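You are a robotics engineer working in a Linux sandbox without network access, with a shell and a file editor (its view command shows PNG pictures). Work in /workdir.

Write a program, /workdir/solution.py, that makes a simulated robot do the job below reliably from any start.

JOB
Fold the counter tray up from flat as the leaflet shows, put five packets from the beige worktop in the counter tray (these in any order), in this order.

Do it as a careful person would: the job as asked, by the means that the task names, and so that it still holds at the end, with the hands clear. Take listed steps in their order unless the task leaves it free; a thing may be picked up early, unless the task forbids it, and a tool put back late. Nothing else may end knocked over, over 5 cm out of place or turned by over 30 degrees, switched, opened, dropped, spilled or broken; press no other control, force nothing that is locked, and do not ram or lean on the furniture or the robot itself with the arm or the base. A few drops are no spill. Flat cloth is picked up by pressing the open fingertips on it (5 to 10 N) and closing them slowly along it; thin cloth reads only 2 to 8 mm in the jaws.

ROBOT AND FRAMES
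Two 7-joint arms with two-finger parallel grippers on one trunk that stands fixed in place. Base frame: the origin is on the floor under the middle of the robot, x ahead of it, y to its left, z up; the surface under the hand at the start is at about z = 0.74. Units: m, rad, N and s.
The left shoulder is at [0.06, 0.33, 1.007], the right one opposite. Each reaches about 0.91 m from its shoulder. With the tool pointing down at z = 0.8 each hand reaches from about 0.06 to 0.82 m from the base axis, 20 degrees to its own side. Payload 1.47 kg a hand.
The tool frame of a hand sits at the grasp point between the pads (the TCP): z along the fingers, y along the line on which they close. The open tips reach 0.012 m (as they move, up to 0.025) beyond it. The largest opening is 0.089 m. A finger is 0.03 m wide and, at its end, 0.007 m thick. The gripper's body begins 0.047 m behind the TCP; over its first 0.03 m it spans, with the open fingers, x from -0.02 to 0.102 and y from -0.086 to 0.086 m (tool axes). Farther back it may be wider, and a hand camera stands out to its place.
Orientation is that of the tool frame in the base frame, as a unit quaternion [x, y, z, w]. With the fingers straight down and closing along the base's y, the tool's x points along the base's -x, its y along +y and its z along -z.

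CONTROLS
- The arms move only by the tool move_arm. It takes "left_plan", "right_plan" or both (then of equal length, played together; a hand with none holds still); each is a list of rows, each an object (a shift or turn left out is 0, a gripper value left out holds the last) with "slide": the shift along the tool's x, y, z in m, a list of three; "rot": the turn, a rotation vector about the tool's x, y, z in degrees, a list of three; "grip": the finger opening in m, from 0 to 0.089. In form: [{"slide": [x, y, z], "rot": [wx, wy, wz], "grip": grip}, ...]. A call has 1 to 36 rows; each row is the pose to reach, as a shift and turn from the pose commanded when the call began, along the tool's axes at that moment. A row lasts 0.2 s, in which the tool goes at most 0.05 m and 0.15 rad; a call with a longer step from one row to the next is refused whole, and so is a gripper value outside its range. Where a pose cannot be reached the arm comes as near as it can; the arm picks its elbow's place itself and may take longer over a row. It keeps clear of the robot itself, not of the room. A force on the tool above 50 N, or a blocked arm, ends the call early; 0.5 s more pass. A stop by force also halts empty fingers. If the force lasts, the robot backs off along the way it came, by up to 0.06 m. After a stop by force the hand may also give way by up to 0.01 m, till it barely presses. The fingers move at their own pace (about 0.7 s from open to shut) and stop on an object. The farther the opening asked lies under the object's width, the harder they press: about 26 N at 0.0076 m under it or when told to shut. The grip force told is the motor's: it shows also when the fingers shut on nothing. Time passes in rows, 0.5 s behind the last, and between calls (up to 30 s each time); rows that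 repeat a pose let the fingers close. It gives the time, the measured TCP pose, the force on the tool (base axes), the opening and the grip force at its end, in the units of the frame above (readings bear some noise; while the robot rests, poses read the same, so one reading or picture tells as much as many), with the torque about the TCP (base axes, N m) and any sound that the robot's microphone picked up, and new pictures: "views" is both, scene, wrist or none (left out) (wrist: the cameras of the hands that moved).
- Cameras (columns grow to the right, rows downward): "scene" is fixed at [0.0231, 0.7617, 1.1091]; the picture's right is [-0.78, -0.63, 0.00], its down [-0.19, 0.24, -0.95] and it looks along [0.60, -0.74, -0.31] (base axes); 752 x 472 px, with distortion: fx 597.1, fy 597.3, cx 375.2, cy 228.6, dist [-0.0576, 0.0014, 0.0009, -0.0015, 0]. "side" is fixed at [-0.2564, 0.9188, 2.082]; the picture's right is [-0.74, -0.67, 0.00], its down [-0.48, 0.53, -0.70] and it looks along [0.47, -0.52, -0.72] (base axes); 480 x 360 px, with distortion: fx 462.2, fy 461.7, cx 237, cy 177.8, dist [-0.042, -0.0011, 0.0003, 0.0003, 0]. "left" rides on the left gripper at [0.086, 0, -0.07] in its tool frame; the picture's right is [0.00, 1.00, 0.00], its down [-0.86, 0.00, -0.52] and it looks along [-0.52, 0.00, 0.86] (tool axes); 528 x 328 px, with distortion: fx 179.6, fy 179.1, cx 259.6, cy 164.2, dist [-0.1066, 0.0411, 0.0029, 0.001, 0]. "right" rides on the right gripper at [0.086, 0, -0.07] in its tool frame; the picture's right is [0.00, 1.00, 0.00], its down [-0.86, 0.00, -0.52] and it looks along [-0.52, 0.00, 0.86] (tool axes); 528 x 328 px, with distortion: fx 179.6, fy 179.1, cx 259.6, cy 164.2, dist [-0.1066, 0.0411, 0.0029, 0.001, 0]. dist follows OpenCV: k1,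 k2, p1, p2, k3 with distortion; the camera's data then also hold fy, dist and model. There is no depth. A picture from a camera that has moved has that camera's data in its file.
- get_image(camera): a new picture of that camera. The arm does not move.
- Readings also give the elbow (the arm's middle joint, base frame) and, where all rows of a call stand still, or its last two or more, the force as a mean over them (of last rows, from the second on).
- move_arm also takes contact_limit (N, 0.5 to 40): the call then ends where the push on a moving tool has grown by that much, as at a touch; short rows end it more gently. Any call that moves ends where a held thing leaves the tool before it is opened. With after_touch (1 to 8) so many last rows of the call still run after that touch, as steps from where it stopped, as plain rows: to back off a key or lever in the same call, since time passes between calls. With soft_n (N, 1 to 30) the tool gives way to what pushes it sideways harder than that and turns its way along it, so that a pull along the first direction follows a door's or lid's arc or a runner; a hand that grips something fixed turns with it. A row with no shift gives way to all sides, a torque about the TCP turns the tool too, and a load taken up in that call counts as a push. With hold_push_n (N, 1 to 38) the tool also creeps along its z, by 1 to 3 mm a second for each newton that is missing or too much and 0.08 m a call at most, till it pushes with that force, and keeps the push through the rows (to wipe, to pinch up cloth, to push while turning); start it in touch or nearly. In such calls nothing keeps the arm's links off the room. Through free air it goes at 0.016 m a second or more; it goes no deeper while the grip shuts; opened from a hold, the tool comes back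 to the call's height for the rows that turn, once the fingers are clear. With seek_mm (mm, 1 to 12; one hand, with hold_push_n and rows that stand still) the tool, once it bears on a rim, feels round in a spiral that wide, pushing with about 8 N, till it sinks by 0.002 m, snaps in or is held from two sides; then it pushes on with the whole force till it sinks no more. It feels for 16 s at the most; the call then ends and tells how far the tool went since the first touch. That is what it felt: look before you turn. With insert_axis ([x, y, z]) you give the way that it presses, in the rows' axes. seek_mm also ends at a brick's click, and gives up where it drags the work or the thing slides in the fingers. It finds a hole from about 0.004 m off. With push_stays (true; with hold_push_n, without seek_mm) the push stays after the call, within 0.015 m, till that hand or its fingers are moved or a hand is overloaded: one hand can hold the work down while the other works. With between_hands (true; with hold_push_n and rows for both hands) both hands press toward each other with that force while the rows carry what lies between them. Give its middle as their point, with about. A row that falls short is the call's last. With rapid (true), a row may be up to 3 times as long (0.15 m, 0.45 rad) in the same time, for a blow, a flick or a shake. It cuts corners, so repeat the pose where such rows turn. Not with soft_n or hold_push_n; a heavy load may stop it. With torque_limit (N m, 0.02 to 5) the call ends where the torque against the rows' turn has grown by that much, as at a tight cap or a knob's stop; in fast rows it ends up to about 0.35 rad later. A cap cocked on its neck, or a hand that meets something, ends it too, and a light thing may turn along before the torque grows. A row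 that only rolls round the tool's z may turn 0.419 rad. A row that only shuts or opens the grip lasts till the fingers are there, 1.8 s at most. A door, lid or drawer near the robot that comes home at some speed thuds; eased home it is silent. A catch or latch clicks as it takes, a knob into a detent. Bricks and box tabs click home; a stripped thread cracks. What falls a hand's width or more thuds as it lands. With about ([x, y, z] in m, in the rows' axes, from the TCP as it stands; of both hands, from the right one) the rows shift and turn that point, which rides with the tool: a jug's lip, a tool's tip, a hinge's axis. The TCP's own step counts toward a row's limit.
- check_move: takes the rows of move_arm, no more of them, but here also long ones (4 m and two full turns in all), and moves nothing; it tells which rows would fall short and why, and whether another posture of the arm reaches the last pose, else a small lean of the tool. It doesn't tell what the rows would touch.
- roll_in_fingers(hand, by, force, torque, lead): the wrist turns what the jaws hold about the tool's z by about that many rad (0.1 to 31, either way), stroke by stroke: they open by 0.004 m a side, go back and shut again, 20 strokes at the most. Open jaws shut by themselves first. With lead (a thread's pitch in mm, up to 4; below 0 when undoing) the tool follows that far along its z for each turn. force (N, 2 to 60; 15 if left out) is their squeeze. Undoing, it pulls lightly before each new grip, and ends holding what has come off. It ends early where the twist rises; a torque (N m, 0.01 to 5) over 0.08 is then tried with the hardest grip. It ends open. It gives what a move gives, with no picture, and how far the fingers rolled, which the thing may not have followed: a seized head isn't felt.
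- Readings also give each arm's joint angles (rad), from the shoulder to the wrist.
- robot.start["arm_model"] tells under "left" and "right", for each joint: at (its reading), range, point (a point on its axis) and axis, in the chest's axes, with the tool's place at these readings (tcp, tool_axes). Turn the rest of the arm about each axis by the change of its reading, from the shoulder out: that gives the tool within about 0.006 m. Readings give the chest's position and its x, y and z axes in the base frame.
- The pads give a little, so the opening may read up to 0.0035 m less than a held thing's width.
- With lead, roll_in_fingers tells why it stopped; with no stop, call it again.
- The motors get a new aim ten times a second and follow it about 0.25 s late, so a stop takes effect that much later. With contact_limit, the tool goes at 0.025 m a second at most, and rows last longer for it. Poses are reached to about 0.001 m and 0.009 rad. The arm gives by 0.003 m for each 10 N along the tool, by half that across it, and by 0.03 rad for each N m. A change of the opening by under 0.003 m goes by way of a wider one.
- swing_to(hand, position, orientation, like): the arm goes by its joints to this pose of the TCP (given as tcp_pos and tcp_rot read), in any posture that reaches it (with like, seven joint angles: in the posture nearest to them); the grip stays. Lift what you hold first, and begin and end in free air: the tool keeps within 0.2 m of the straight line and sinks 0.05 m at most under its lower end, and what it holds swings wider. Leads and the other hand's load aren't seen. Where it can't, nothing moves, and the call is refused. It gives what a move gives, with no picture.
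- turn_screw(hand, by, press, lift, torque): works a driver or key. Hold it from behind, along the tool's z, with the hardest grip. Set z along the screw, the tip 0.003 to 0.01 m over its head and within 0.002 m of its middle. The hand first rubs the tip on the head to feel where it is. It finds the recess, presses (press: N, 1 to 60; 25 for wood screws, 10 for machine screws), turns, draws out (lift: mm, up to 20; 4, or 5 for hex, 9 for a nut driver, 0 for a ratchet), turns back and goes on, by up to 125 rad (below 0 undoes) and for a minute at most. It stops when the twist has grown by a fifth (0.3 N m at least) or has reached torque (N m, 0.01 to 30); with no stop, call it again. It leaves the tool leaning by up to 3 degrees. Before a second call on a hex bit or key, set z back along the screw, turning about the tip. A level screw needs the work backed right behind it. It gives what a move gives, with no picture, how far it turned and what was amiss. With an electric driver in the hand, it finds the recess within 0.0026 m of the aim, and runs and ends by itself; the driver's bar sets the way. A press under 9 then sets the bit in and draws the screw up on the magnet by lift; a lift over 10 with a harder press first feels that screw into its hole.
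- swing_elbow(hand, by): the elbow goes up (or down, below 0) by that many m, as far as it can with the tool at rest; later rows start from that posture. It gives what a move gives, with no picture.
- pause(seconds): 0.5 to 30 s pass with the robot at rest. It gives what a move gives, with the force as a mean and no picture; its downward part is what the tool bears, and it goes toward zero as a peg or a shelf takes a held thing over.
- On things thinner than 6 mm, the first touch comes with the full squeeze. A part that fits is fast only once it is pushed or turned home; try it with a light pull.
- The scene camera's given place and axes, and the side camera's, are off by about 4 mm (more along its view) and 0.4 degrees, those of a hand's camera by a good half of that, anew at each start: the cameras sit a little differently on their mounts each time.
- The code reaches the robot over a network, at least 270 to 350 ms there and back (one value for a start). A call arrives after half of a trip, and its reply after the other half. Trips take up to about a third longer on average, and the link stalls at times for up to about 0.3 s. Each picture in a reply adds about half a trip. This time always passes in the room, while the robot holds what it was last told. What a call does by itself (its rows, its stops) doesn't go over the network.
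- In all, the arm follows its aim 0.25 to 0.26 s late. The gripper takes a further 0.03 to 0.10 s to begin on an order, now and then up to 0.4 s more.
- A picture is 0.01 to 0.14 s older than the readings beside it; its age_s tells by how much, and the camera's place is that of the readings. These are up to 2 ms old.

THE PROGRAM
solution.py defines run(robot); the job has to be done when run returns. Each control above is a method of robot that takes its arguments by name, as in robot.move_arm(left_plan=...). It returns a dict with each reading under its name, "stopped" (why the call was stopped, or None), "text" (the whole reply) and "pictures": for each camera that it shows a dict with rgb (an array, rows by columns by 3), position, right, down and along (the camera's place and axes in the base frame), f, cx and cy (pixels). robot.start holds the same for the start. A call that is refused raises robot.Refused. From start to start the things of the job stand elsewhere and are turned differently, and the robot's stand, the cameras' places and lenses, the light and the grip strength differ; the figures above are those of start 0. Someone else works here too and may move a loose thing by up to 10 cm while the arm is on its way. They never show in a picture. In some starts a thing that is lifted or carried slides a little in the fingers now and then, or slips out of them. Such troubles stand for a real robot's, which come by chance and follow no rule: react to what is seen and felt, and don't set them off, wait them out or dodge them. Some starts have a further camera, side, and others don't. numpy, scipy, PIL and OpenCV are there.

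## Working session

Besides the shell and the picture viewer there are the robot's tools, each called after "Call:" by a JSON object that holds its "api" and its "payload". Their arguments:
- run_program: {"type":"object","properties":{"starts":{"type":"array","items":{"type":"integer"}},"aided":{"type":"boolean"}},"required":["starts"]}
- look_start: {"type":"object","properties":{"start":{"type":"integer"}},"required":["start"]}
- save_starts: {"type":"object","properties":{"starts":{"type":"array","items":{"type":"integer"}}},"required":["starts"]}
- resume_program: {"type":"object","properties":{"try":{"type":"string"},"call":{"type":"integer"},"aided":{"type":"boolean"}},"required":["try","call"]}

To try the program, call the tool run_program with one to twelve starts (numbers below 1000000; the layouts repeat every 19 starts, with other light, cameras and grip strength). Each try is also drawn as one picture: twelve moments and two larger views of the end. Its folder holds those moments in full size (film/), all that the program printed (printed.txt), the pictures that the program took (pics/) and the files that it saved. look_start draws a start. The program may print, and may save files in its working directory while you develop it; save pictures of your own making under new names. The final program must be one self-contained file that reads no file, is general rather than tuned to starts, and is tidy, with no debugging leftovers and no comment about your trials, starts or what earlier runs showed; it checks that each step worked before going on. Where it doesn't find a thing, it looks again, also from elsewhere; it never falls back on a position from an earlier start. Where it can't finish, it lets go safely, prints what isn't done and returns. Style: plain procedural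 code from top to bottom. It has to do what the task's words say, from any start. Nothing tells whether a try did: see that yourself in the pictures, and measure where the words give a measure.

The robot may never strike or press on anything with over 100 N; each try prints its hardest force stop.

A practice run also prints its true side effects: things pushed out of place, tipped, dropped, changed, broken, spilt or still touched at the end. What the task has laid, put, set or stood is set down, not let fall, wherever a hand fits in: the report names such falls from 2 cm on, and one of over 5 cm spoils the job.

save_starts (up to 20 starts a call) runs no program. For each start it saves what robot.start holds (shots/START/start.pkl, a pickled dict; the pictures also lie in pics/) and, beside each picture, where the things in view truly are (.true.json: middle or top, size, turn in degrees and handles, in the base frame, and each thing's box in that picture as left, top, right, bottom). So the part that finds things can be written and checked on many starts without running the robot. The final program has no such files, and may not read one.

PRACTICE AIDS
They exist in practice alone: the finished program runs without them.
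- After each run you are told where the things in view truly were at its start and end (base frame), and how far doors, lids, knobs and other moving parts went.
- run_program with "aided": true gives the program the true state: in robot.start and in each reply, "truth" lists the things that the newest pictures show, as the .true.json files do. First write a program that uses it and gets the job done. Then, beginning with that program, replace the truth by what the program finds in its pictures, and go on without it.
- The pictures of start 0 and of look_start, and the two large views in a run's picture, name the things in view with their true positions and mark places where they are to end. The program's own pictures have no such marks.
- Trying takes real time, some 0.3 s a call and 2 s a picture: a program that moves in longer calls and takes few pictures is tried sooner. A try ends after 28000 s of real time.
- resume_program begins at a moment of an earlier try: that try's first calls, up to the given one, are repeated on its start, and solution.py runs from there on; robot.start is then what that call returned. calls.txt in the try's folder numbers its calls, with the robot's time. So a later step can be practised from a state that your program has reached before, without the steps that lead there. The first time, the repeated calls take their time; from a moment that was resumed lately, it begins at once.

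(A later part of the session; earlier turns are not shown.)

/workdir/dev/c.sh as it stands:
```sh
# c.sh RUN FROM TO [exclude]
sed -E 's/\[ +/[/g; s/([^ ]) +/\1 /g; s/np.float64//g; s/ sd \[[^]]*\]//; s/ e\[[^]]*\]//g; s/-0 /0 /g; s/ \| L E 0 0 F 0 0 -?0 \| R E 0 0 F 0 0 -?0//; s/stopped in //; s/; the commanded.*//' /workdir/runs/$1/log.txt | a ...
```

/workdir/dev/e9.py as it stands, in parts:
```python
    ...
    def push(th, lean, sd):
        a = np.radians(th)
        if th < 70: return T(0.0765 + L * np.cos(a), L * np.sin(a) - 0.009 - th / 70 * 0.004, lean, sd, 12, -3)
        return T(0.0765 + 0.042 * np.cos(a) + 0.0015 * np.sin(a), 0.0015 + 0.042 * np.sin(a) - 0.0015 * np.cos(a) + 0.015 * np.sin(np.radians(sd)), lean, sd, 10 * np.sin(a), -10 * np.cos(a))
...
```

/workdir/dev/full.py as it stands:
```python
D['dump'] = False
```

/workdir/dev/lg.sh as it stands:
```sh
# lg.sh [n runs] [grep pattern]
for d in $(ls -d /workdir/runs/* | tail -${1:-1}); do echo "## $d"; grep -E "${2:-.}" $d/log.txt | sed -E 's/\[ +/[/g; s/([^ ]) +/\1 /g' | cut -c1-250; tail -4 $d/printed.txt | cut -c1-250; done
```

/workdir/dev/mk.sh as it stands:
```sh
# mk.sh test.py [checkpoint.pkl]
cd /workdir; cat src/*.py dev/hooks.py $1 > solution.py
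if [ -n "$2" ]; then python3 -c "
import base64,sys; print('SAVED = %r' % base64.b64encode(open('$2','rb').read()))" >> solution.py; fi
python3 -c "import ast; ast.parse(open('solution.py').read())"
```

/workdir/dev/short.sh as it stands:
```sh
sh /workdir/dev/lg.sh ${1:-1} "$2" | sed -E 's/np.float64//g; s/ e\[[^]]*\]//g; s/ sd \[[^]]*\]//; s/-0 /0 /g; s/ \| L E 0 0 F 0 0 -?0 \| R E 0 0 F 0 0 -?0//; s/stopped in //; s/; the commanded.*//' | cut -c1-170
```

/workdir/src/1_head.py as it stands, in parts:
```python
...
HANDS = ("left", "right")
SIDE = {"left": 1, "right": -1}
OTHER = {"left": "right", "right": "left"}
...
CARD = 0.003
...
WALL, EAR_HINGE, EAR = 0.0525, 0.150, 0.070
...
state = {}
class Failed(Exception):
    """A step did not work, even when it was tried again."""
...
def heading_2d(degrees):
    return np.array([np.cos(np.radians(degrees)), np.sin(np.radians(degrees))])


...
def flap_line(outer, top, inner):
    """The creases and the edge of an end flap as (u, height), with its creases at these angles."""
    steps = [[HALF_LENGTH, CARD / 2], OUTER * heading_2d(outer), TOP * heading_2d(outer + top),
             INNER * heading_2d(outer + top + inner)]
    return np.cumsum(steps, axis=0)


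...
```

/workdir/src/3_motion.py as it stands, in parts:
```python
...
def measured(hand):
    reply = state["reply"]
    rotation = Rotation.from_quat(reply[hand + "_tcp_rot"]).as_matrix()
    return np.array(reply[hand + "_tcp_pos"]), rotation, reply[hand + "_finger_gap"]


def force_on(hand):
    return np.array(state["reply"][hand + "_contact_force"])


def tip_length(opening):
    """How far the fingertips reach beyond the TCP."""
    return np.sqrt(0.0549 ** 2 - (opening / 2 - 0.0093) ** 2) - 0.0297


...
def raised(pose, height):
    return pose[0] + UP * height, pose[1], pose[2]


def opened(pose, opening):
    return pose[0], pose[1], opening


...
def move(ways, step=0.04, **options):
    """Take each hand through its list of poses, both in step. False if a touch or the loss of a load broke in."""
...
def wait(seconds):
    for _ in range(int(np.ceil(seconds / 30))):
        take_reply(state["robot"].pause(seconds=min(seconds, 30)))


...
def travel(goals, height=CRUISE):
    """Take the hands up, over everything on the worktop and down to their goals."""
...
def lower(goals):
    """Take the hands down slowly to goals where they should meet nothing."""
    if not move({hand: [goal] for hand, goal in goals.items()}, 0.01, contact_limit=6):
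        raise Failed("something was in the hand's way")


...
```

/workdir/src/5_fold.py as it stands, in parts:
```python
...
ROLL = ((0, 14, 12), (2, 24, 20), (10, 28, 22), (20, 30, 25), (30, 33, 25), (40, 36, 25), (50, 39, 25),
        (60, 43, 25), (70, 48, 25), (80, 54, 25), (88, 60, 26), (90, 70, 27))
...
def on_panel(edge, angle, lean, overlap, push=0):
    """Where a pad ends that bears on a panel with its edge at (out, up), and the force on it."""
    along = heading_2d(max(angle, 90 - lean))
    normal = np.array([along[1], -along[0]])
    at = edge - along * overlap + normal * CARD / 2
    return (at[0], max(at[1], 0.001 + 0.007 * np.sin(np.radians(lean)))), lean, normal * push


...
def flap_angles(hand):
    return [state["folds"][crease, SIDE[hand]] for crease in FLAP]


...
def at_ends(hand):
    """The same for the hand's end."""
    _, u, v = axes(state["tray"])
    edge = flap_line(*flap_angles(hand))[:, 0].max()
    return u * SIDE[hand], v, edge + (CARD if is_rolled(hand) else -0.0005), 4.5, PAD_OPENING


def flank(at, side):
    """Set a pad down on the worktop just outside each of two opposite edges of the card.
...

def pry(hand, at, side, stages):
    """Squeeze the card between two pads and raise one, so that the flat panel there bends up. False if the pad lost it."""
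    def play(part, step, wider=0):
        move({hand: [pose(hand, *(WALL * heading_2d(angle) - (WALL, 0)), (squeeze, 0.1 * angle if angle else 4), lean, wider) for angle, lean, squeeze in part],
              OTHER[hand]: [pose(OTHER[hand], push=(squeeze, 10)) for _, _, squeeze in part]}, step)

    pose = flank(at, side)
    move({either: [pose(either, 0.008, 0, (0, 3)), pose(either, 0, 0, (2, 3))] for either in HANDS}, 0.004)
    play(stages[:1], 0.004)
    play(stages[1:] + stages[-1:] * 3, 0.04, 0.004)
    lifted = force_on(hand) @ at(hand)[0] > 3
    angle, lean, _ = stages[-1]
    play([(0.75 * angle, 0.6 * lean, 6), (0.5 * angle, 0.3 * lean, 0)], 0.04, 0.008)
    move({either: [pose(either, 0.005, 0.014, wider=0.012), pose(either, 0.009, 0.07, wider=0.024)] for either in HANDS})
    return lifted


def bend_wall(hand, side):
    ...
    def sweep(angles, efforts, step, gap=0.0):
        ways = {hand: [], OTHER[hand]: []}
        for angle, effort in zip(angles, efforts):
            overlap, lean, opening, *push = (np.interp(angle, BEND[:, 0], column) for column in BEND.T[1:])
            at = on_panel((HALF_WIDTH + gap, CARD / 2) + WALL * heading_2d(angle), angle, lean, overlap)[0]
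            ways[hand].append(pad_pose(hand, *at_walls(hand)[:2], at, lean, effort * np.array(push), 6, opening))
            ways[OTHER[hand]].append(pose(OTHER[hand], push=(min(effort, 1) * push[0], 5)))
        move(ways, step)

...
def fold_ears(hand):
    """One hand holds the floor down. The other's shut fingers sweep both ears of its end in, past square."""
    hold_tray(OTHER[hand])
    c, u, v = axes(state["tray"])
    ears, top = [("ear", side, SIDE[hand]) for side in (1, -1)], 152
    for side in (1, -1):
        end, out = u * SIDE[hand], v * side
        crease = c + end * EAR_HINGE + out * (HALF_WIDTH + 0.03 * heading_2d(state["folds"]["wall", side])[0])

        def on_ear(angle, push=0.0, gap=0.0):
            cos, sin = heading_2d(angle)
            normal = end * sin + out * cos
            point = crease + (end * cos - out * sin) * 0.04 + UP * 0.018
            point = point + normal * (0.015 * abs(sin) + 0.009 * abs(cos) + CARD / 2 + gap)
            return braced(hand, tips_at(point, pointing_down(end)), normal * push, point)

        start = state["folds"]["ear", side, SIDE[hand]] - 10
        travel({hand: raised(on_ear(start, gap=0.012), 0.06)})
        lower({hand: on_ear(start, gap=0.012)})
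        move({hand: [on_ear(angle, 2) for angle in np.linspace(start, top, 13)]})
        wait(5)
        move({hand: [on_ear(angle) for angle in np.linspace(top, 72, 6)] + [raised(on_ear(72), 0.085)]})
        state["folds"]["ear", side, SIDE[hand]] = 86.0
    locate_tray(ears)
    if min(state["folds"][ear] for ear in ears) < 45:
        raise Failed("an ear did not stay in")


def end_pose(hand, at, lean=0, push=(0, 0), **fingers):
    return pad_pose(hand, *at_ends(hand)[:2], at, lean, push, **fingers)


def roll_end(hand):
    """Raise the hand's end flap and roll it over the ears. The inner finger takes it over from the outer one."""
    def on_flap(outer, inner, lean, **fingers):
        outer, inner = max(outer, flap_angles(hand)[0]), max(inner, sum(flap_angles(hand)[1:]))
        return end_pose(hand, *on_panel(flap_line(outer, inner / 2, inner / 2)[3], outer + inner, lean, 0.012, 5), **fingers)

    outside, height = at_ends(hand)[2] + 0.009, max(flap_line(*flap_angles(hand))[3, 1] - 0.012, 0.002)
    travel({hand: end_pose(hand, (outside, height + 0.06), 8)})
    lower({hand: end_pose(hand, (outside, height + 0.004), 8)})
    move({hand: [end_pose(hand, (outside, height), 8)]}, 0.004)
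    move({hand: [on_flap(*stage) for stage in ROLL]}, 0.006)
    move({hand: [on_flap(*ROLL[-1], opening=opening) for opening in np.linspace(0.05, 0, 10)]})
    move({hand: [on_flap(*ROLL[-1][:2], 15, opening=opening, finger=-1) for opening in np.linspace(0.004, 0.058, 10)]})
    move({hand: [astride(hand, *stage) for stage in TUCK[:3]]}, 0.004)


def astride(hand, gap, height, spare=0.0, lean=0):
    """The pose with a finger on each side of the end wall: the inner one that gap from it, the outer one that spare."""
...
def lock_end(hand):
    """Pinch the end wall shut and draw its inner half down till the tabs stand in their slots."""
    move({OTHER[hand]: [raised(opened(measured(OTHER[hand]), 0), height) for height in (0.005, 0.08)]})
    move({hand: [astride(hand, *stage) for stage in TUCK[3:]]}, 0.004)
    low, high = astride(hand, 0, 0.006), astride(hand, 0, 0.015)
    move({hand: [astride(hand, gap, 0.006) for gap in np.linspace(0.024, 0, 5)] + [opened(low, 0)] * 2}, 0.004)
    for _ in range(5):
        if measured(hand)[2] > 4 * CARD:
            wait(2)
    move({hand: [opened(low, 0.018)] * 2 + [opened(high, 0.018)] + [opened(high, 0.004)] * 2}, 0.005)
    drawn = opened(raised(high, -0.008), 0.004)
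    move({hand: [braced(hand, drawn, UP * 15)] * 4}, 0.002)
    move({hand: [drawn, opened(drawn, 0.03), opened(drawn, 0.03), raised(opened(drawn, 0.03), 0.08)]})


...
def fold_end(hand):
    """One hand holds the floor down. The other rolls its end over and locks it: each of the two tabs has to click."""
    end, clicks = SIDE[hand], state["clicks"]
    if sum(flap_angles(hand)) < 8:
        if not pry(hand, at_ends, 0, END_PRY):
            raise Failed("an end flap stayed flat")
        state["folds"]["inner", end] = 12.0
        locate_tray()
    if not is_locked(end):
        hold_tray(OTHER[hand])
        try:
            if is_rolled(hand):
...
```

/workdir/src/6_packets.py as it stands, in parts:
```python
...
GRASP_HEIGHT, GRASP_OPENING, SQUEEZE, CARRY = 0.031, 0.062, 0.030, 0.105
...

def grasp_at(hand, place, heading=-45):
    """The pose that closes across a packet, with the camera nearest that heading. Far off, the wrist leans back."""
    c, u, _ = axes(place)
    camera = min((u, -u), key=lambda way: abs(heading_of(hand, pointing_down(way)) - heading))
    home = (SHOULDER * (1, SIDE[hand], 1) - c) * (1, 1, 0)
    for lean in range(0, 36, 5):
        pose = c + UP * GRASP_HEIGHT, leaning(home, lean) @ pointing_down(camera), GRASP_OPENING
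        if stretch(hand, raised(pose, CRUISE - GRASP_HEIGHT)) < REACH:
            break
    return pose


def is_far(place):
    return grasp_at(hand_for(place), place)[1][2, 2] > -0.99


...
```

```bash
cd /workdir && python3 - <<'EOF'
import re
p='src/5_fold.py'; s=open(p).read()
old=s[s.index('def pry(hand'):s.index('    play(stages[1:] + stages[-1:] * 3')]
new='''def pry(hand, at, side, stages):
    """Squeeze the card between two pads and raise one, so that the flat panel there bends up. False if the pad lost it."""
    def play(part, step, wider=0):
        move({hand: [pose(hand, *(WALL * heading_2d(angle) - (WALL, 0)), (squeeze, 0.1 * angle if angle else 4), lean, wider) for angle, lean, squeeze in part],
              OTHER[hand]: [pose(OTHER[hand], push=(squeeze, 10 + firmer * squeeze)) for _, _, squeeze in part]}, step)

    pose, firmer = flank(at, side), 0.0
    move({either: [pose(either, 0.008, 0, (0, 3)), pose(either, 0, 0, (2, 3))] for either in HANDS}, 0.004)
    for _ in range(3):
        play(stages[:1], 0.004)
        if force_on(OTHER[hand])[2] > 7:
            break
        firmer = min(firmer + 1.3 * (10 - force_on(OTHER[hand])[2]) / stages[0][2], 0.7)
'''
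s=s.replace(old,new)
s=s.replace("ways[OTHER[hand]].append(pose(OTHER[hand], push=(min(effort, 1) * push[0], 5)))",
            "ways[OTHER[hand]].append(pose(OTHER[hand], push=(0, 5) + min(effort, 1) * push[0] * np.array([1, 0.3])))")
s=s.replace('''    ears, top = [("ear", side, SIDE[hand]) for side in (1, -1)], 152''','''    ears, start, top = [("ear", side, SIDE[hand]) for side in (1, -1)], -42, 152''')
s=s.replace('''        start = state["folds"]["ear", side, SIDE[hand]] - 10\n''','')
s=s.replace("for angle in np.linspace(start, top, 13)]","for angle in np.linspace(start, top, 14)]")
old=s[s.index('def roll_end(hand'):s.index('    move({hand: [on_flap(*ROLL[-1], opening')]
new='''def roll_end(hand):
    """Raise the hand's end flap and roll it over the ears. The inner finger takes it over from the outer one."""
    def on_flap(outer, inner, lean, **fingers):
        outer, inner = max(outer, flap_angles(hand)[0]), max(inner, sum(flap_angles(hand)[1:]))
        edge = flap_line(outer, inner / 2, inner / 2)[3] - (farther * (1 - outer / 90), 0)
        return end_pose(hand, *on_panel(edge, outer + inner, lean, np.interp(outer, (2, 20), (0.017, 0.012)), 5), **fingers)

    outside, height = at_ends(hand)[2] + 0.009, max(flap_line(*flap_angles(hand))[3, 1] - 0.017, 0.002)
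    travel({hand: end_pose(hand, (outside, height + 0.06), 8)})
    lower({hand: end_pose(hand, (outside, height + 0.004), 8)})
    move({hand: [end_pose(hand, (outside, height), 8)]}, 0.004)
    for farther in np.linspace(0, 0.006, 5):
        move({hand: [on_flap(*ROLL[0])]}, 0.004)
        if force_on(hand) @ at_ends(hand)[0] > 3:
            break
    move({hand: [on_flap(*stage) for stage in ROLL[1:]]}, 0.006)
'''
s=s.replace(old,new)
s=s.replace('''            wait(2)
    move({hand: [opened(low, 0.018)]''','''            wait(2)
    if measured(hand)[2] < 2 * CARD:
        raise Failed("the end wall's inner half was not between the fingers")
    move({hand: [opened(low, 0.018)]''')
s=s.replace("if sum(flap_angles(hand)) < 8:","if sum(flap_angles(hand)) < 35:")
open(p,'w').write(s)
p='src/6_packets.py'; s=open(p).read()
old=s[s.index('def grasp_at('):s.index('def is_far')]
print(old)
EOF
python3 - <<'EOF'
import numpy as np
tl=lambda o: np.sqrt(0.0549**2-(o/2-0.0093)**2)-0.0297
for o in (0.03,0.044,0.062,0.089): 
    print(o, tl(o), [round(1000*(tl(o)*np.cos(np.radians(l))+np.sin(np.radians(l))*(o/2+0.007)),1) for l in (0,10,15,20,25,30,35)], [round(1000*(tl(o)*np.cos(np.radians(l))+np.sin(np.radians(l))*0.015),1) for l in (0,10,15,20,25,30,35)])
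EOF
sh dev/c.sh 093_start37 395 520 'confirmed' | grep -vE 'hold_tray|roll_end|lock_end|press_end' | head -50
```

```text
def grasp_at(hand, place, heading=-45):
    """The pose that closes across a packet, with the camera nearest that heading. Far off, the wrist leans back."""
    c, u, _ = axes(place)
    camera = min((u, -u), key=lambda way: abs(heading_of(hand, pointing_down(way)) - heading))
    home = (SHOULDER * (1, SIDE[hand], 1) - c) * (1, 1, 0)
    for lean in range(0, 36, 5):
        pose = c + UP * GRASP_HEIGHT, leaning(home, lean) @ pointing_down(camera), GRASP_OPENING
        if stretch(hand, raised(pose, CRUISE - GRASP_HEIGHT)) < REACH:
            break
    return pose



0.03 0.024903296603776586 [np.float64(24.9), np.float64(28.3), np.float64(29.7), np.float64(30.9), np.float64(31.9), np.float64(32.6), np.float64(33.0)] [np.float64(24.9), np.float64(27.1), np.float64(27.9), np.float64(28.5), np.float64(28.9), np.float64(29.1), np.float64(29.0)]
0.044 0.023710860318852753 [np.float64(23.7), np.float64(28.4), np.float64(30.4), np.float64(32.2), np.float64(33.7), np.float64(35.0), np.float64(36.1)] [np.float64(23.7), np.float64(26.0), np.float64(26.8), np.float64(27.4), np.float64(27.8), np.float64(28.0), np.float64(28.0)]
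0.062 0.020729356529704004 [np.float64(20.7), np.float64(27.0), np.float64(29.9), np.float64(32.5), np.float64(34.8), np.float64(37.0), np.float64(38.8)] [np.float64(20.7), np.float64(23.0), np.float64(23.9), np.float64(24.6), np.float64(25.1), np.float64(25.5), np.float64(25.6)]
0.089 0.012430392829879951 [np.float64(12.4), np.float64(21.2), np.float64(25.3), np.float64(29.3), np.float64(33.0), np.float64(36.5), np.float64(39.7)] [np.float64(12.4), np.float64(14.8), np.float64(15.9), np.float64(16.8), np.float64(17.6), np.float64(18.3), np.float64(18.8)]
  located 398 [551 97 1] err [1. 0.9 -0.1] share 1.00 wall-1=85 wall1=89 || W 89 86 | L E 90 90 F 90 95 85 | R E 90 90 F 90 94 85
== fold_end('right',) W 89 86 | L E 90 90 F 90 95 85 | R E 90 90 F 90 94 85 call 398 t=818
   404 lower:2 r f[0 0 1] g61.4/0 
   405 pick:5 r f[0 0 0] g37.4/24 
      STOP 407 row 16 (right hand): the force on the tool changed by as much as was asked
   407 set_down:5 r f[0 0 1] g37.4/24 
   408 set_down:11 r f[-1 0 0] g47.3/0 
   409 set_down:13 r f[0 1 0] g47.3/0 
  parked [713 -297 36]
      STOP 415 row 6 (left hand): the force on the tool changed by as much as was asked
   415 lower:2 l f[0 0 2] g61.6/0 
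FAILED 415 something was in the hand's way [('fill_tray', 1229), ('g', 1366), ('park', 1103), ('pick', 1058)] W 89 86 | L E 90 90 F 90 95 85 | R E 90 90 F 90 94 85
   now W 89 86 | L E 90 90 F 90 95 85 | R E 90 90 F 90 94 85
   417 let_go:14 l f[-1 -1 0] g61.6/0 
   418 let_go:14 r f[1 0 1] g55.5/0 
  located 421 [553 97 1] err [3.4 1. -0.2] share 1.00 wall-1=82 wall1=92 || W 89 86 | L E 90 90 F 90 95 85 | R E 90 90 F 90 94 85
  inside 0
  stock 0 [514 -337 -31] [626 446 -5] [712 -294 40] [826 396 12] [529 487 -17]
      STOP 442 row 6 (left hand): the force on the tool changed by as much as was asked
   442 lower:2 l f[0 0 0] g61.2/0 
FAILED 442 something was in the hand's way [('fill_tray', 1229), ('g', 1366), ('park', 1103), ('pick', 1058)] W 89 86 | L E 90 90 F 90 95 85 | R E 90 90 F 90 94 85
   now W 89 86 | L E 90 90 F 90 95 85 | R E 90 90 F 90 94 85
   444 let_go:14 l f[0 1 -1] g61.2/0 
   445 let_go:14 r f[0 0 -1] g55.5/0 
  located 448 [553 97 1] err [3.2 1.1 -0.3] share 1.00 wall-1=83 wall1=91 || W 89 86 | L E 90 90 F 90 95 85 | R E 90 90 F 90 94 85
  inside 0
  stock 0 [515 -337 -31] [626 446 -5] [712 -295 40] [826 396 11] [530 488 -18]
   468 lower:2 l f[-1 -2 4] g62.1/1 
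   469 pick:5 l f[0 0 2] g38.7/27 
      STOP 471 row 16 (left hand): the force on the tool changed by as much as was asked
   471 set_down:5 l f[0 -1 0] g38.7/27 
   472 set_down:11 l f[0 0 2] g47.8/0 
   473 set_down:13 l f[0 0 0] g47.8/0 
  parked [721 396 12]
  slots 0.000 [28 -96 90] [-28 -48 90] [28 0 90] [-28 48 90] [28 96 90]
  slots 0.000 [28 -96 90] [-28 -48 90] [28 0 90] [-28 48 90] [28 96 90]
   480 lower:2 l f[-1 0 0] g62.0/0 
   481 pick:5 l f[1 -1 1] g37.0/18 
      STOP 487 row 16 (left hand): the force on the tool changed by as much as was asked
   487 set_down:5 l f[0 1 1] g37.0/18 
   488 set_down:11 l f[1 0 1] g46.7/0 
   489 set_down:13 l f[0 0 0] g46.7/0 
   495 lower:2 l f[0 0 0] g61.8/0 
   496 pick:5 l f[0 0 0] g37.3/27 
      STOP 501 row 16 (left hand): the force on the tool changed by as much as was asked
   501 set_down:5 l f[1 0 1] g37.3/26 
   502 set_down:11 l f[0 -1 0] g46.5/0 
   503 set_down:13 l f[1 0 -1] g46.5/0 
   508 lower:2 l f[-1 0 0] g61.8/0 
   509 pick:5 l f[0 0 0] g37.8/27 
```

```bash
cd /workdir && python3 - <<'EOF'
p='src/6_packets.py'; s=open(p).read()
s=s.replace('''            break
    return pose


def is_far''','''            break
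    lowest = np.abs(pose[1][2]) @ (0.015, GRASP_OPENING / 2 + 0.007, tip_length(GRASP_OPENING))
    return raised(pose, max(lowest + 0.003 - GRASP_HEIGHT, 0))


def is_far''')
open(p,'w').write(s)
EOF
sh dev/mk.sh dev/full.py && cp -r src src_bak7
```

```text
(no output)
```

Call:
{"api": "run_program", "payload": {"starts": [28,47,51,56], "aided": true}}

```text
start 28: the program ran to its end; ended at 963 s after 468 calls; force stops 1, the hardest at 51 N; side effects: none; picture: runs/097_start28/film.png
truly, at the start (base frame, m): counter tray middle [0.517, 0.157, 0.741], turned 77.0 degrees; packet middle [0.472, -0.281, 0.76], turned -61.0 degrees; counter tray inside top [0.513, 0.158, 0.743], turned 77.0 degrees; packet middle [0.525, 0.501, 0.76], turned -109.0 degrees; packet middle [0.646, -0.246, 0.76], turned -52.0 degrees; packet middle [0.398, 0.465, 0.76], turned -90.0 degrees; packet middle [0.679, 0.47, 0.76], turned -63.0 degrees; counter tray right back ear middle [0.458, 0.359, 0.741], turned to 0.0 degrees (shut 90.0, open 0.0); counter tray right inner wall middle [0.569, 0.39, 0.741], turned to 0.0 degrees (shut 90.0, open 0.0); counter tray right wall top middle [0.563, 0.362, 0.741], turned to 0.0 degrees (shut 90.0, open 0.0); counter tray right outer wall middle [0.556, 0.332, 0.741], turned to 0.0 degrees (shut 90.0, open 0.0); counter tray left front ear middle [0.576, -0.045, 0.741], turned to 0.0 degrees (shut 90.0, open 0.0); counter tray left outer wall middle [0.477, -0.019, 0.741], turned to 0.0 degrees (shut 90.0, open 0.0); counter tray left wall top middle [0.471, -0.048, 0.741], turned to 0.0 degrees (shut 90.0, open 0.0); counter tray left inner wall middle [0.464, -0.077, 0.741], turned to 0.0 degrees (shut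 90.0, open 0.0); counter tray right front ear middle [0.656, 0.314, 0.741], turned to 0.0 degrees (shut 90.0, open 0.0)
truly, at the end (base frame, m): counter tray middle [0.478, 0.132, 0.741], turned 72.0 degrees; packet middle [0.505, 0.122, 0.763], turned 162.0 degrees; counter tray inside top [0.474, 0.134, 0.743], turned 72.0 degrees; packet middle [0.464, 0.186, 0.763], turned 162.0 degrees; packet middle [0.435, 0.096, 0.763], turned -18.0 degrees; packet middle [0.475, 0.031, 0.763], turned -19.0 degrees; packet middle [0.535, 0.216, 0.763], turned 162.0 degrees; counter tray left wall top middle [0.431, -0.01, 0.794], turned to 93.7 degrees (shut 90.0, open 0.0); counter tray right wall top middle [0.525, 0.275, 0.794], turned to 94.5 degrees (shut 90.0, open 0.0); counter tray left outer wall middle [0.43, -0.013, 0.768], turned to 89.5 degrees (shut 90.0, open 0.0); counter tray right outer wall middle [0.526, 0.278, 0.768], turned to 89.5 degrees (shut 90.0, open 0.0); counter tray left inner wall middle [0.432, -0.007, 0.768], turned to 85.5 degrees (shut 90.0, open 0.0); counter tray right inner wall middle [0.524, 0.271, 0.768], turned to 84.7 degrees (shut 90.0, open 0.0); counter tray left front ear middle [0.473, -0.024, 0.769], turned to 89.6 degrees (shut 90.0, open 0.0); counter tray right front ear middle [0.567, 0.261, 0.769], turned to 89.6 degrees (shut 90.0, open 0.0); counter tray right back ear middle [0.484, 0.289, 0.769], turned to 89.6 degrees (shut 90.0, open 0.0)
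truly, parts that move: counter tray right back ear turns from 90 (shut) to 0 (open) degrees: 0 at the start, -24.1 to 149.8 on the way, 89.6 at the end; counter tray right inner wall turns from 90 (shut) to 0 (open) degrees: 0 at the start, 0 to 109.1 on the way, 84.7 at the end; counter tray right wall top turns from 90 (shut) to 0 (open) degrees: 0 at the start, 0 to 97.9 on the way, 94.5 at the end; counter tray right outer wall turns from 90 (shut) to 0 (open) degrees: 0 at the start, -0.1 to 92.4 on the way, 89.5 at the end; counter tray left front ear turns from 90 (shut) to 0 (open) degrees: 0 at the start, -26.8 to 156.7 on the way, 89.6 at the end; counter tray left outer wall turns from 90 (shut) to 0 (open) degrees: 0 at the start, 0 to 90.5 on the way, 89.5 at the end; counter tray left wall top turns from 90 (shut) to 0 (open) degrees: 0 at the start, 0 to 98.6 on the way, 93.7 at the end; counter tray left inner wall turns from 90 (shut) to 0 (open) degrees: 0 at the start, 0 to 110.5 on the way, 85.5 at the end
The tray is folded and locked, and five packets lie in it.

start 47: the program ran to its end; ended at 794 s after 395 calls; force stops 0; side effects: none; picture: runs/097_start47/film.png
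truly, at the start (base frame, m): counter tray middle [0.517, 0.157, 0.741], turned 77.0 degrees; packet middle [0.472, -0.281, 0.76], turned -61.0 degrees; counter tray inside top [0.513, 0.158, 0.743], turned 77.0 degrees; packet middle [0.525, 0.501, 0.76], turned -109.0 degrees; packet middle [0.646, -0.246, 0.76], turned -52.0 degrees; packet middle [0.398, 0.465, 0.76], turned -90.0 degrees; packet middle [0.679, 0.47, 0.76], turned -63.0 degrees; counter tray right back ear middle [0.458, 0.359, 0.741], turned to 0.0 degrees (shut 90.0, open 0.0); counter tray right inner wall middle [0.569, 0.39, 0.741], turned to 0.0 degrees (shut 90.0, open 0.0); counter tray left inner wall middle [0.464, -0.077, 0.741], turned to 0.0 degrees (shut 90.0, open 0.0); counter tray left wall top middle [0.471, -0.048, 0.741], turned to 0.0 degrees (shut 90.0, open 0.0); counter tray right wall top middle [0.563, 0.362, 0.741], turned to 0.0 degrees (shut 90.0, open 0.0); counter tray left outer wall middle [0.477, -0.019, 0.741], turned to 0.0 degrees (shut 90.0, open 0.0); counter tray right outer wall middle [0.556, 0.332, 0.741], turned to 0.0 degrees (shut 90.0, open 0.0); counter tray left back ear middle [0.377, -0.001, 0.741], turned to 0.0 degrees (shut 90.0, open 0.0); counter tray left front ear middle [0.576, -0.045, 0.741], turned to 0.0 degrees (shut 90.0, open 0.0)
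truly, at the end (base frame, m): counter tray middle [0.449, 0.151, 0.741], turned 66.0 degrees; packet middle [0.472, -0.281, 0.76], turned -61.0 degrees; counter tray inside top [0.446, 0.152, 0.743], turned 66.0 degrees; packet middle [0.525, 0.501, 0.76], turned -109.0 degrees; packet middle [0.646, -0.246, 0.76], turned -52.0 degrees; packet middle [0.398, 0.465, 0.76], turned -90.0 degrees; packet middle [0.679, 0.47, 0.76], turned -63.0 degrees; counter tray left inner wall middle [0.384, 0.006, 0.795], turned to 64.0 degrees (shut 90.0, open 0.0); counter tray right wall top middle [0.511, 0.288, 0.794], turned to 94.6 degrees (shut 90.0, open 0.0); counter tray left wall top middle [0.373, -0.018, 0.787], turned to 53.2 degrees (shut 90.0, open 0.0); counter tray right inner wall middle [0.51, 0.284, 0.768], turned to 84.6 degrees (shut 90.0, open 0.0); counter tray right outer wall middle [0.512, 0.291, 0.768], turned to 89.5 degrees (shut 90.0, open 0.0); counter tray left outer wall middle [0.38, -0.004, 0.762], turned to 51.7 degrees (shut 90.0, open 0.0); counter tray left back ear middle [0.348, 0.031, 0.769], turned to 88.4 degrees (shut 90.0, open 0.0); counter tray left front ear middle [0.428, -0.004, 0.769], turned to 89.3 degrees (shut 90.0, open 0.0); counter tray right front ear middle [0.551, 0.27, 0.769], turned to 89.6 degrees (shut 90.0, open 0.0)
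truly, parts that move: counter tray right back ear turns from 90 (shut) to 0 (open) degrees: 0 at the start, -19.1 to 150.6 on the way, 89.6 at the end; counter tray right inner wall turns from 90 (shut) to 0 (open) degrees: 0 at the start, 0 to 109.8 on the way, 84.6 at the end; counter tray left inner wall turns from 90 (shut) to 0 (open) degrees: 0 at the start, 0 to 111.1 on the way, 64 at the end; counter tray left wall top turns from 90 (shut) to 0 (open) degrees: 0 at the start, 0 to 98.5 on the way, 53.2 at the end; counter tray right wall top turns from 90 (shut) to 0 (open) degrees: 0 at the start, 0 to 98.1 on the way, 94.6 at the end; counter tray left outer wall turns from 90 (shut) to 0 (open) degrees: 0 at the start, 0 to 90.5 on the way, 51.7 at the end; counter tray right outer wall turns from 90 (shut) to 0 (open) degrees: 0 at the start, -0.1 to 92.4 on the way, 89.5 at the end; counter tray left back ear turns from 90 (shut) to 0 (open) degrees: 0 at the start, -19.1 to 151 on the way, 88.4 at the end
Stopped: something was in the hand's way. Not done: roll the right end over and lock it; put five packets in the tray.

start 51: the program ran to its end; ended at 1105 s after 543 calls; force stops 0; side effects: none; picture: runs/097_start51/film.png
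truly, at the start (base frame, m): counter tray middle [0.585, 0.008, 0.741], turned -91.0 degrees; packet middle [0.463, 0.286, 0.76], turned -81.0 degrees; counter tray inside top [0.589, 0.008, 0.743], turned -91.0 degrees; packet middle [0.653, -0.437, 0.76], turned -61.0 degrees; packet middle [0.457, -0.302, 0.76], turned -79.0 degrees; packet middle [0.541, 0.342, 0.76], turned -91.0 degrees; packet middle [0.735, 0.294, 0.76], turned -80.0 degrees; counter tray left front ear middle [0.487, 0.194, 0.741], turned to 0.0 degrees (shut 90.0, open 0.0); counter tray right front ear middle [0.48, -0.174, 0.741], turned to 0.0 degrees (shut 90.0, open 0.0); counter tray left wall top middle [0.589, 0.218, 0.741], turned to 0.0 degrees (shut 90.0, open 0.0); counter tray left outer wall middle [0.589, 0.188, 0.741], turned to 0.0 degrees (shut 90.0, open 0.0); counter tray left inner wall middle [0.59, 0.247, 0.741], turned to 0.0 degrees (shut 90.0, open 0.0); counter tray front wall middle [0.482, 0.01, 0.741], turned to 0.0 degrees (shut 90.0, open 0.0); counter tray right outer wall middle [0.581, -0.172, 0.741], turned to 0.0 degrees (shut 90.0, open 0.0); counter tray right wall top middle [0.581, -0.202, 0.741], turned to 0.0 degrees (shut 90.0, open 0.0); counter tray right inner wall middle [0.58, -0.231, 0.741], turned to 0.0 degrees (shut 90.0, open 0.0)
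truly, at the end (base frame, m): counter tray middle [0.521, -0.017, 0.741], turned -80.0 degrees; packet middle [0.586, 0.4, 0.76], turned -91.0 degrees; counter tray inside top [0.525, -0.016, 0.743], turned -80.0 degrees; packet middle [0.455, 0.48, 0.76], turned -79.0 degrees; packet middle [0.457, -0.302, 0.76], turned -79.0 degrees; packet middle [0.735, 0.294, 0.76], turned -80.0 degrees; packet middle [0.653, -0.437, 0.76], turned -61.0 degrees; counter tray left wall top middle [0.494, 0.131, 0.795], turned to 83.8 degrees (shut 90.0, open 0.0); counter tray left inner wall middle [0.494, 0.127, 0.769], turned to 95.4 degrees (shut 90.0, open 0.0); counter tray left outer wall middle [0.493, 0.134, 0.768], turned to 89.5 degrees (shut 90.0, open 0.0); counter tray left back ear middle [0.537, 0.139, 0.769], turned to 89.6 degrees (shut 90.0, open 0.0); counter tray left front ear middle [0.451, 0.123, 0.769], turned to 89.6 degrees (shut 90.0, open 0.0); counter tray right inner wall middle [0.556, -0.204, 0.787], turned to 60.8 degrees (shut 90.0, open 0.0); counter tray right back ear middle [0.592, -0.157, 0.769], turned to 89.0 degrees (shut 90.0, open 0.0); counter tray right front ear middle [0.506, -0.173, 0.769], turned to 88.8 degrees (shut 90.0, open 0.0); counter tray right outer wall middle [0.554, -0.192, 0.751], turned to 20.1 degrees (shut 90.0, open 0.0)
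truly, parts that move: counter tray left front ear turns from 90 (shut) to 0 (open) degrees: 0 at the start, -27.8 to 147.6 on the way, 89.6 at the end; counter tray right front ear turns from 90 (shut) to 0 (open) degrees: 0 at the start, -27.8 to 153.1 on the way, 88.8 at the end; counter tray left wall top turns from 90 (shut) to 0 (open) degrees: 0 at the start, 0 to 97.8 on the way, 83.8 at the end; counter tray left outer wall turns from 90 (shut) to 0 (open) degrees: 0 at the start, 0 to 91.7 on the way, 89.5 at the end; counter tray left inner wall turns from 90 (shut) to 0 (open) degrees: 0 at the start, 0 to 110.1 on the way, 95.4 at the end; counter tray front wall turns from 90 (shut) to 0 (open) degrees: 0 at the start, -0.1 to 147.9 on the way, 86.7 at the end; counter tray right outer wall turns from 90 (shut) to 0 (open) degrees: 0 at the start, -0.1 to 90.5 on the way, 20.1 at the end; counter tray right wall top turns from 90 (shut) to 0 (open) degrees: 0 at the start, 0 to 81.5 on the way, 71.9 at the end
Stopped: the end wall's inner half was not between the fingers. Not done: roll the right end over and lock it; put five packets in the tray.

start 56: the program ran to its end; ended at 985 s after 473 calls; force stops 0; side effects: none; picture: runs/097_start56/film.png
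truly, at the start (base frame, m): counter tray middle [0.645, 0.074, 0.741], turned -81.0 degrees; packet middle [0.513, -0.34, 0.76], turned -123.0 degrees; counter tray inside top [0.649, 0.075, 0.743], turned -81.0 degrees; packet middle [0.79, -0.3, 0.76], turned -53.0 degrees; packet middle [0.625, 0.407, 0.76], turned -96.0 degrees; packet middle [0.821, 0.397, 0.76], turned -78.0 degrees; packet middle [0.477, 0.433, 0.76], turned -96.0 degrees; counter tray right front ear middle [0.572, -0.124, 0.741], turned to 0.0 degrees (shut 90.0, open 0.0); counter tray left front ear middle [0.516, 0.241, 0.741], turned to 0.0 degrees (shut 90.0, open 0.0); counter tray front wall middle [0.543, 0.058, 0.741], turned to 0.0 degrees (shut 90.0, open 0.0); counter tray left wall top middle [0.612, 0.281, 0.741], turned to 0.0 degrees (shut 90.0, open 0.0); counter tray left outer wall middle [0.617, 0.252, 0.741], turned to 0.0 degrees (shut 90.0, open 0.0); counter tray left inner wall middle [0.608, 0.31, 0.741], turned to 0.0 degrees (shut 90.0, open 0.0); counter tray right outer wall middle [0.672, -0.104, 0.741], turned to 0.0 degrees (shut 90.0, open 0.0); counter tray right wall top middle [0.677, -0.133, 0.741], turned to 0.0 degrees (shut 90.0, open 0.0); counter tray right inner wall middle [0.681, -0.162, 0.741], turned to 0.0 degrees (shut 90.0, open 0.0)
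truly, at the end (base frame, m): counter tray middle [0.544, 0.091, 0.741], turned -88.0 degrees; packet middle [0.568, 0.185, 0.763], turned -178.0 degrees; counter tray inside top [0.548, 0.091, 0.743], turned -88.0 degrees; packet middle [0.514, 0.137, 0.763], turned -178.0 degrees; packet middle [0.515, 0.041, 0.763], turned 3.0 degrees; packet middle [0.572, 0.091, 0.763], turned -178.0 degrees; packet middle [0.572, -0.003, 0.763], turned 2.0 degrees; counter tray left wall top middle [0.539, 0.241, 0.794], turned to 93.0 degrees (shut 90.0, open 0.0); counter tray right wall top middle [0.55, -0.059, 0.794], turned to 94.3 degrees (shut 90.0, open 0.0); counter tray left outer wall middle [0.539, 0.245, 0.768], turned to 89.5 degrees (shut 90.0, open 0.0); counter tray right outer wall middle [0.55, -0.062, 0.768], turned to 89.5 degrees (shut 90.0, open 0.0); counter tray left inner wall middle [0.539, 0.238, 0.768], turned to 86.2 degrees (shut 90.0, open 0.0); counter tray right inner wall middle [0.55, -0.055, 0.768], turned to 84.9 degrees (shut 90.0, open 0.0); counter tray left front ear middle [0.495, 0.24, 0.769], turned to 89.6 degrees (shut 90.0, open 0.0); counter tray left back ear middle [0.583, 0.243, 0.769], turned to 89.6 degrees (shut 90.0, open 0.0); counter tray right front ear middle [0.506, -0.06, 0.769], turned to 89.6 degrees (shut 90.0, open 0.0)
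truly, parts that move: counter tray right front ear turns from 90 (shut) to 0 (open) degrees: 0 at the start, -18.6 to 151.6 on the way, 89.6 at the end; counter tray left front ear turns from 90 (shut) to 0 (open) degrees: 0 at the start, -18.6 to 147.1 on the way, 89.6 at the end; counter tray front wall turns from 90 (shut) to 0 (open) degrees: 0 at the start, 0 to 144.3 on the way, 86.2 at the end; counter tray left wall top turns from 90 (shut) to 0 (open) degrees: 0 at the start, 0 to 98 on the way, 93 at the end; counter tray left outer wall turns from 90 (shut) to 0 (open) degrees: 0 at the start, -0.1 to 92.3 on the way, 89.5 at the end; counter tray left inner wall turns from 90 (shut) to 0 (open) degrees: 0 at the start, 0 to 110.5 on the way, 86.2 at the end; counter tray right outer wall turns from 90 (shut) to 0 (open) degrees: 0 at the start, 0 to 90.5 on the way, 89.5 at the end; counter tray right wall top turns from 90 (shut) to 0 (open) degrees: 0 at the start, 0 to 98.4 on the way, 94.3 at the end
The tray is folded and locked, and five packets lie in it.
```

```bash
cd /workdir; sh dev/short.sh 4 'STOP.*(limit|left the)|FAIL|== |REACH|NOFIT'
```

```text
## /workdir/runs/097_start28
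== g W ? 0 call 13 t=26
== make_room W ? 0 call 35 t=62
      STOP 63 row 6 (left hand): the force on the tool passed its limit at 51 N (the readings are from after the stop)
FAILED 63 row 6 (left hand): the force on the tool passed its limit at 51 N (the readings are from after the stop)
      STOP 66 row 3 (left hand): the held thing left the tool
      STOP 156 row 9 (left hand): the held thing left the tool
      STOP 158 row 2 (left hand): the held thing left the tool
== fold_walls W 87 87 | L E -12 -11 F 0 0 0 | R E -12 -11 F 0 0 0 call 211 t=418
== make_room W 87 87 | L E -12 -11 F 0 0 0 | R E -12 -11 F 0 0 0 call 233 t=452
== fold_ears('left',) W 83 84 | L E 88 88 F 0 0 0 | R E -12 -11 F 0 0 0 call 253 t=504
== fold_ears('right',) W 81 84 | L E 88 88 F 0 0 0 | R E 92 88 F 0 0 0 call 274 t=558
== fold_end('left',) W 86 86 | L E 90 90 F 90 95 85 | R E 91 87 F 0 0 0 call 321 t=659
== fold_end('right',) W 86 86 | L E 90 90 F 90 95 85 | R E 90 90 F 90 94 86 call 368 t=760
FAILED 401 the fingers closed on no packet [('fill_tray', 1248), ('stow', 1229), ('pick', 1073)] W 86 86 | L E 90 90 F 90 94 85 | R E 90 90 F 90 94 86
== fill_tray W 86 86 | L E 90 90 F 90 94 85 | R E 90 90 F 90 94 86 call 467 t=958
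The tray is folded and locked, and five packets lie in it.
## /workdir/runs/097_start47
== g W ? 0 call 13 t=26
== make_room W ? 0 call 36 t=60
== fold_walls W 88 86 | L E -11 -8 F 0 0 0 | R E -11 -8 F 0 0 0 call 130 t=280
== make_room W 88 86 | L E -11 -8 F 0 0 0 | R E -11 -8 F 0 0 0 call 133 t=283
== fold_ears('left',) W 82 82 | L E 89 88 F 0 0 0 | R E -11 -8 F 0 0 0 call 152 t=332
== fold_ears('right',) W 83 83 | L E 89 88 F 0 0 0 | R E 92 88 F 0 0 0 call 174 t=384
== fold_end('left',) W 86 83 | L E 90 90 F 90 95 84 | R E 91 87 F 0 0 0 call 221 t=480
FAILED 267 the tabs did not click [('fold_end', 992)] W 86 86 | L E 90 90 F 90 95 85 | R E 88 88 F 52 53 64
FAILED 292 something was in the hand's way [('make_room', 1175), ('slide_tray', 1156), ('flank', 805), ('lower', 574)] W 86 86 | L E 90 90 F 90 95 85 | R E 88 88 F 52 54 
FAILED 317 something was in the hand's way [('make_room', 1175), ('slide_tray', 1156), ('flank', 805), ('lower', 574)] W 86 86 | L E 90 90 F 90 95 85 | R E 89 88 F 51 55 
FAILED 342 something was in the hand's way [('make_room', 1175), ('slide_tray', 1156), ('flank', 805), ('lower', 574)] W 86 86 | L E 90 90 F 90 95 85 | R E 89 88 F 52 54 
FAILED 367 something was in the hand's way [('make_room', 1175), ('slide_tray', 1156), ('flank', 805), ('lower', 574)] W 86 86 | L E 90 90 F 90 95 85 | R E 89 89 F 52 54 
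FAILED 392 something was in the hand's way [('make_room', 1175), ('slide_tray', 1156), ('flank', 805), ('lower', 574)] W 86 86 | L E 90 90 F 90 95 85 | R E 89 89 F 52 54 
Stopped: something was in the hand's way. Not done: roll the right end over and lock it; put five packets in the tray.
## /workdir/runs/097_start51
== g W ? 0 | L E ? 0 F 0 0 0 | R E 0 0 F 0 0 0 call 12 t=18
== make_room W ? 0 call 54 t=98
      STOP 130 row 4 (right hand): the held thing left the tool
== fold_walls W 88 88 | L E -12 -13 F 0 0 0 | R E -12 -13 F 0 0 0 call 160 t=330
== make_room W 88 88 | L E -12 -13 F 0 0 0 | R E -12 -13 F 0 0 0 call 183 t=362
== fold_ears('left',) W 83 86 | L E 91 86 F 0 0 0 | R E -12 -13 F 0 0 0 call 202 t=411
== fold_ears('right',) W 83 84 | L E 91 86 F 0 0 0 | R E 92 89 F 0 0 0 call 224 t=464
== fold_end('left',) W 86 84 | L E 90 90 F 90 94 85 | R E 90 88 F 0 0 0 call 270 t=562
FAILED 320 the tabs did not click [('fold_end', 992)] W 86 86 | L E 90 90 F 90 94 86 | R E 89 89 F 82 16 112 tilt 1
FAILED 367 the tabs did not click [('fold_end', 992)] W 85 85 | L E 90 90 F 90 84 95 | R E 71 71 F 21 51 56 tilt 14
FAILED 425 the tabs did not click [('fold_end', 992)] W 85 85 | L E 90 90 F 90 84 95 | R E 88 88 F 19 44 61
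FAILED 470 the end wall's inner half was not between the fingers [('fold_end', 983), ('lock_end', 942)] W 85 87 | L E 90 90 F 90 84 95 | R E 92 90 F 13 80 97
FAILED 505 the end wall's inner half was not between the fingers [('fold_end', 983), ('lock_end', 942)] W 86 87 | L E 90 90 F 90 84 95 | R E 89 89 F 10 80 96
FAILED 540 the end wall's inner half was not between the fingers [('fold_end', 983), ('lock_end', 942)] W 85 87 | L E 90 90 F 90 84 95 | R E 89 89 F 9 81 96
Stopped: the end wall's inner half was not between the fingers. Not done: roll the right end over and lock it; put five packets in the tray.
## /workdir/runs/097_start56
== g W ? 0 | L E 0 0 F 0 0 0 | R E ? 0 F 0 0 0 call 14 t=20
== make_room W ? 0 call 60 t=106
== fold_walls W 88 86 | L E -13 -7 F 0 0 0 | R E -13 -7 F 0 0 0 call 162 t=340
== make_room W 88 86 | L E -13 -7 F 0 0 0 | R E -13 -7 F 0 0 0 call 185 t=377
== fold_ears('left',) W 83 83 | L E 90 86 F 0 0 0 | R E -13 -7 F 0 0 0 call 205 t=428
== fold_ears('right',) W 83 82 | L E 90 86 F 0 0 0 | R E 91 89 F 0 0 0 call 227 t=484
== fold_end('left',) W 83 82 | L E 90 90 F 90 93 86 | R E 90 88 F 0 0 0 call 276 t=588
== fold_end('right',) W 86 86 | L E 90 90 F 90 93 86 | R E 90 90 F 90 94 85 call 328 t=699
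FAILED 359 there was no room to grip a packet [('fill_tray', 1248), ('stow', 1228)] W 86 86 | L E 90 90 F 90 93 86 | R E 90 90 F 90 94 85
== fill_tray W 86 86 | L E 90 90 F 90 93 86 | R E 90 90 F 90 94 85 call 472 t=980
The tray is folded and locked, and five packets lie in it.
```

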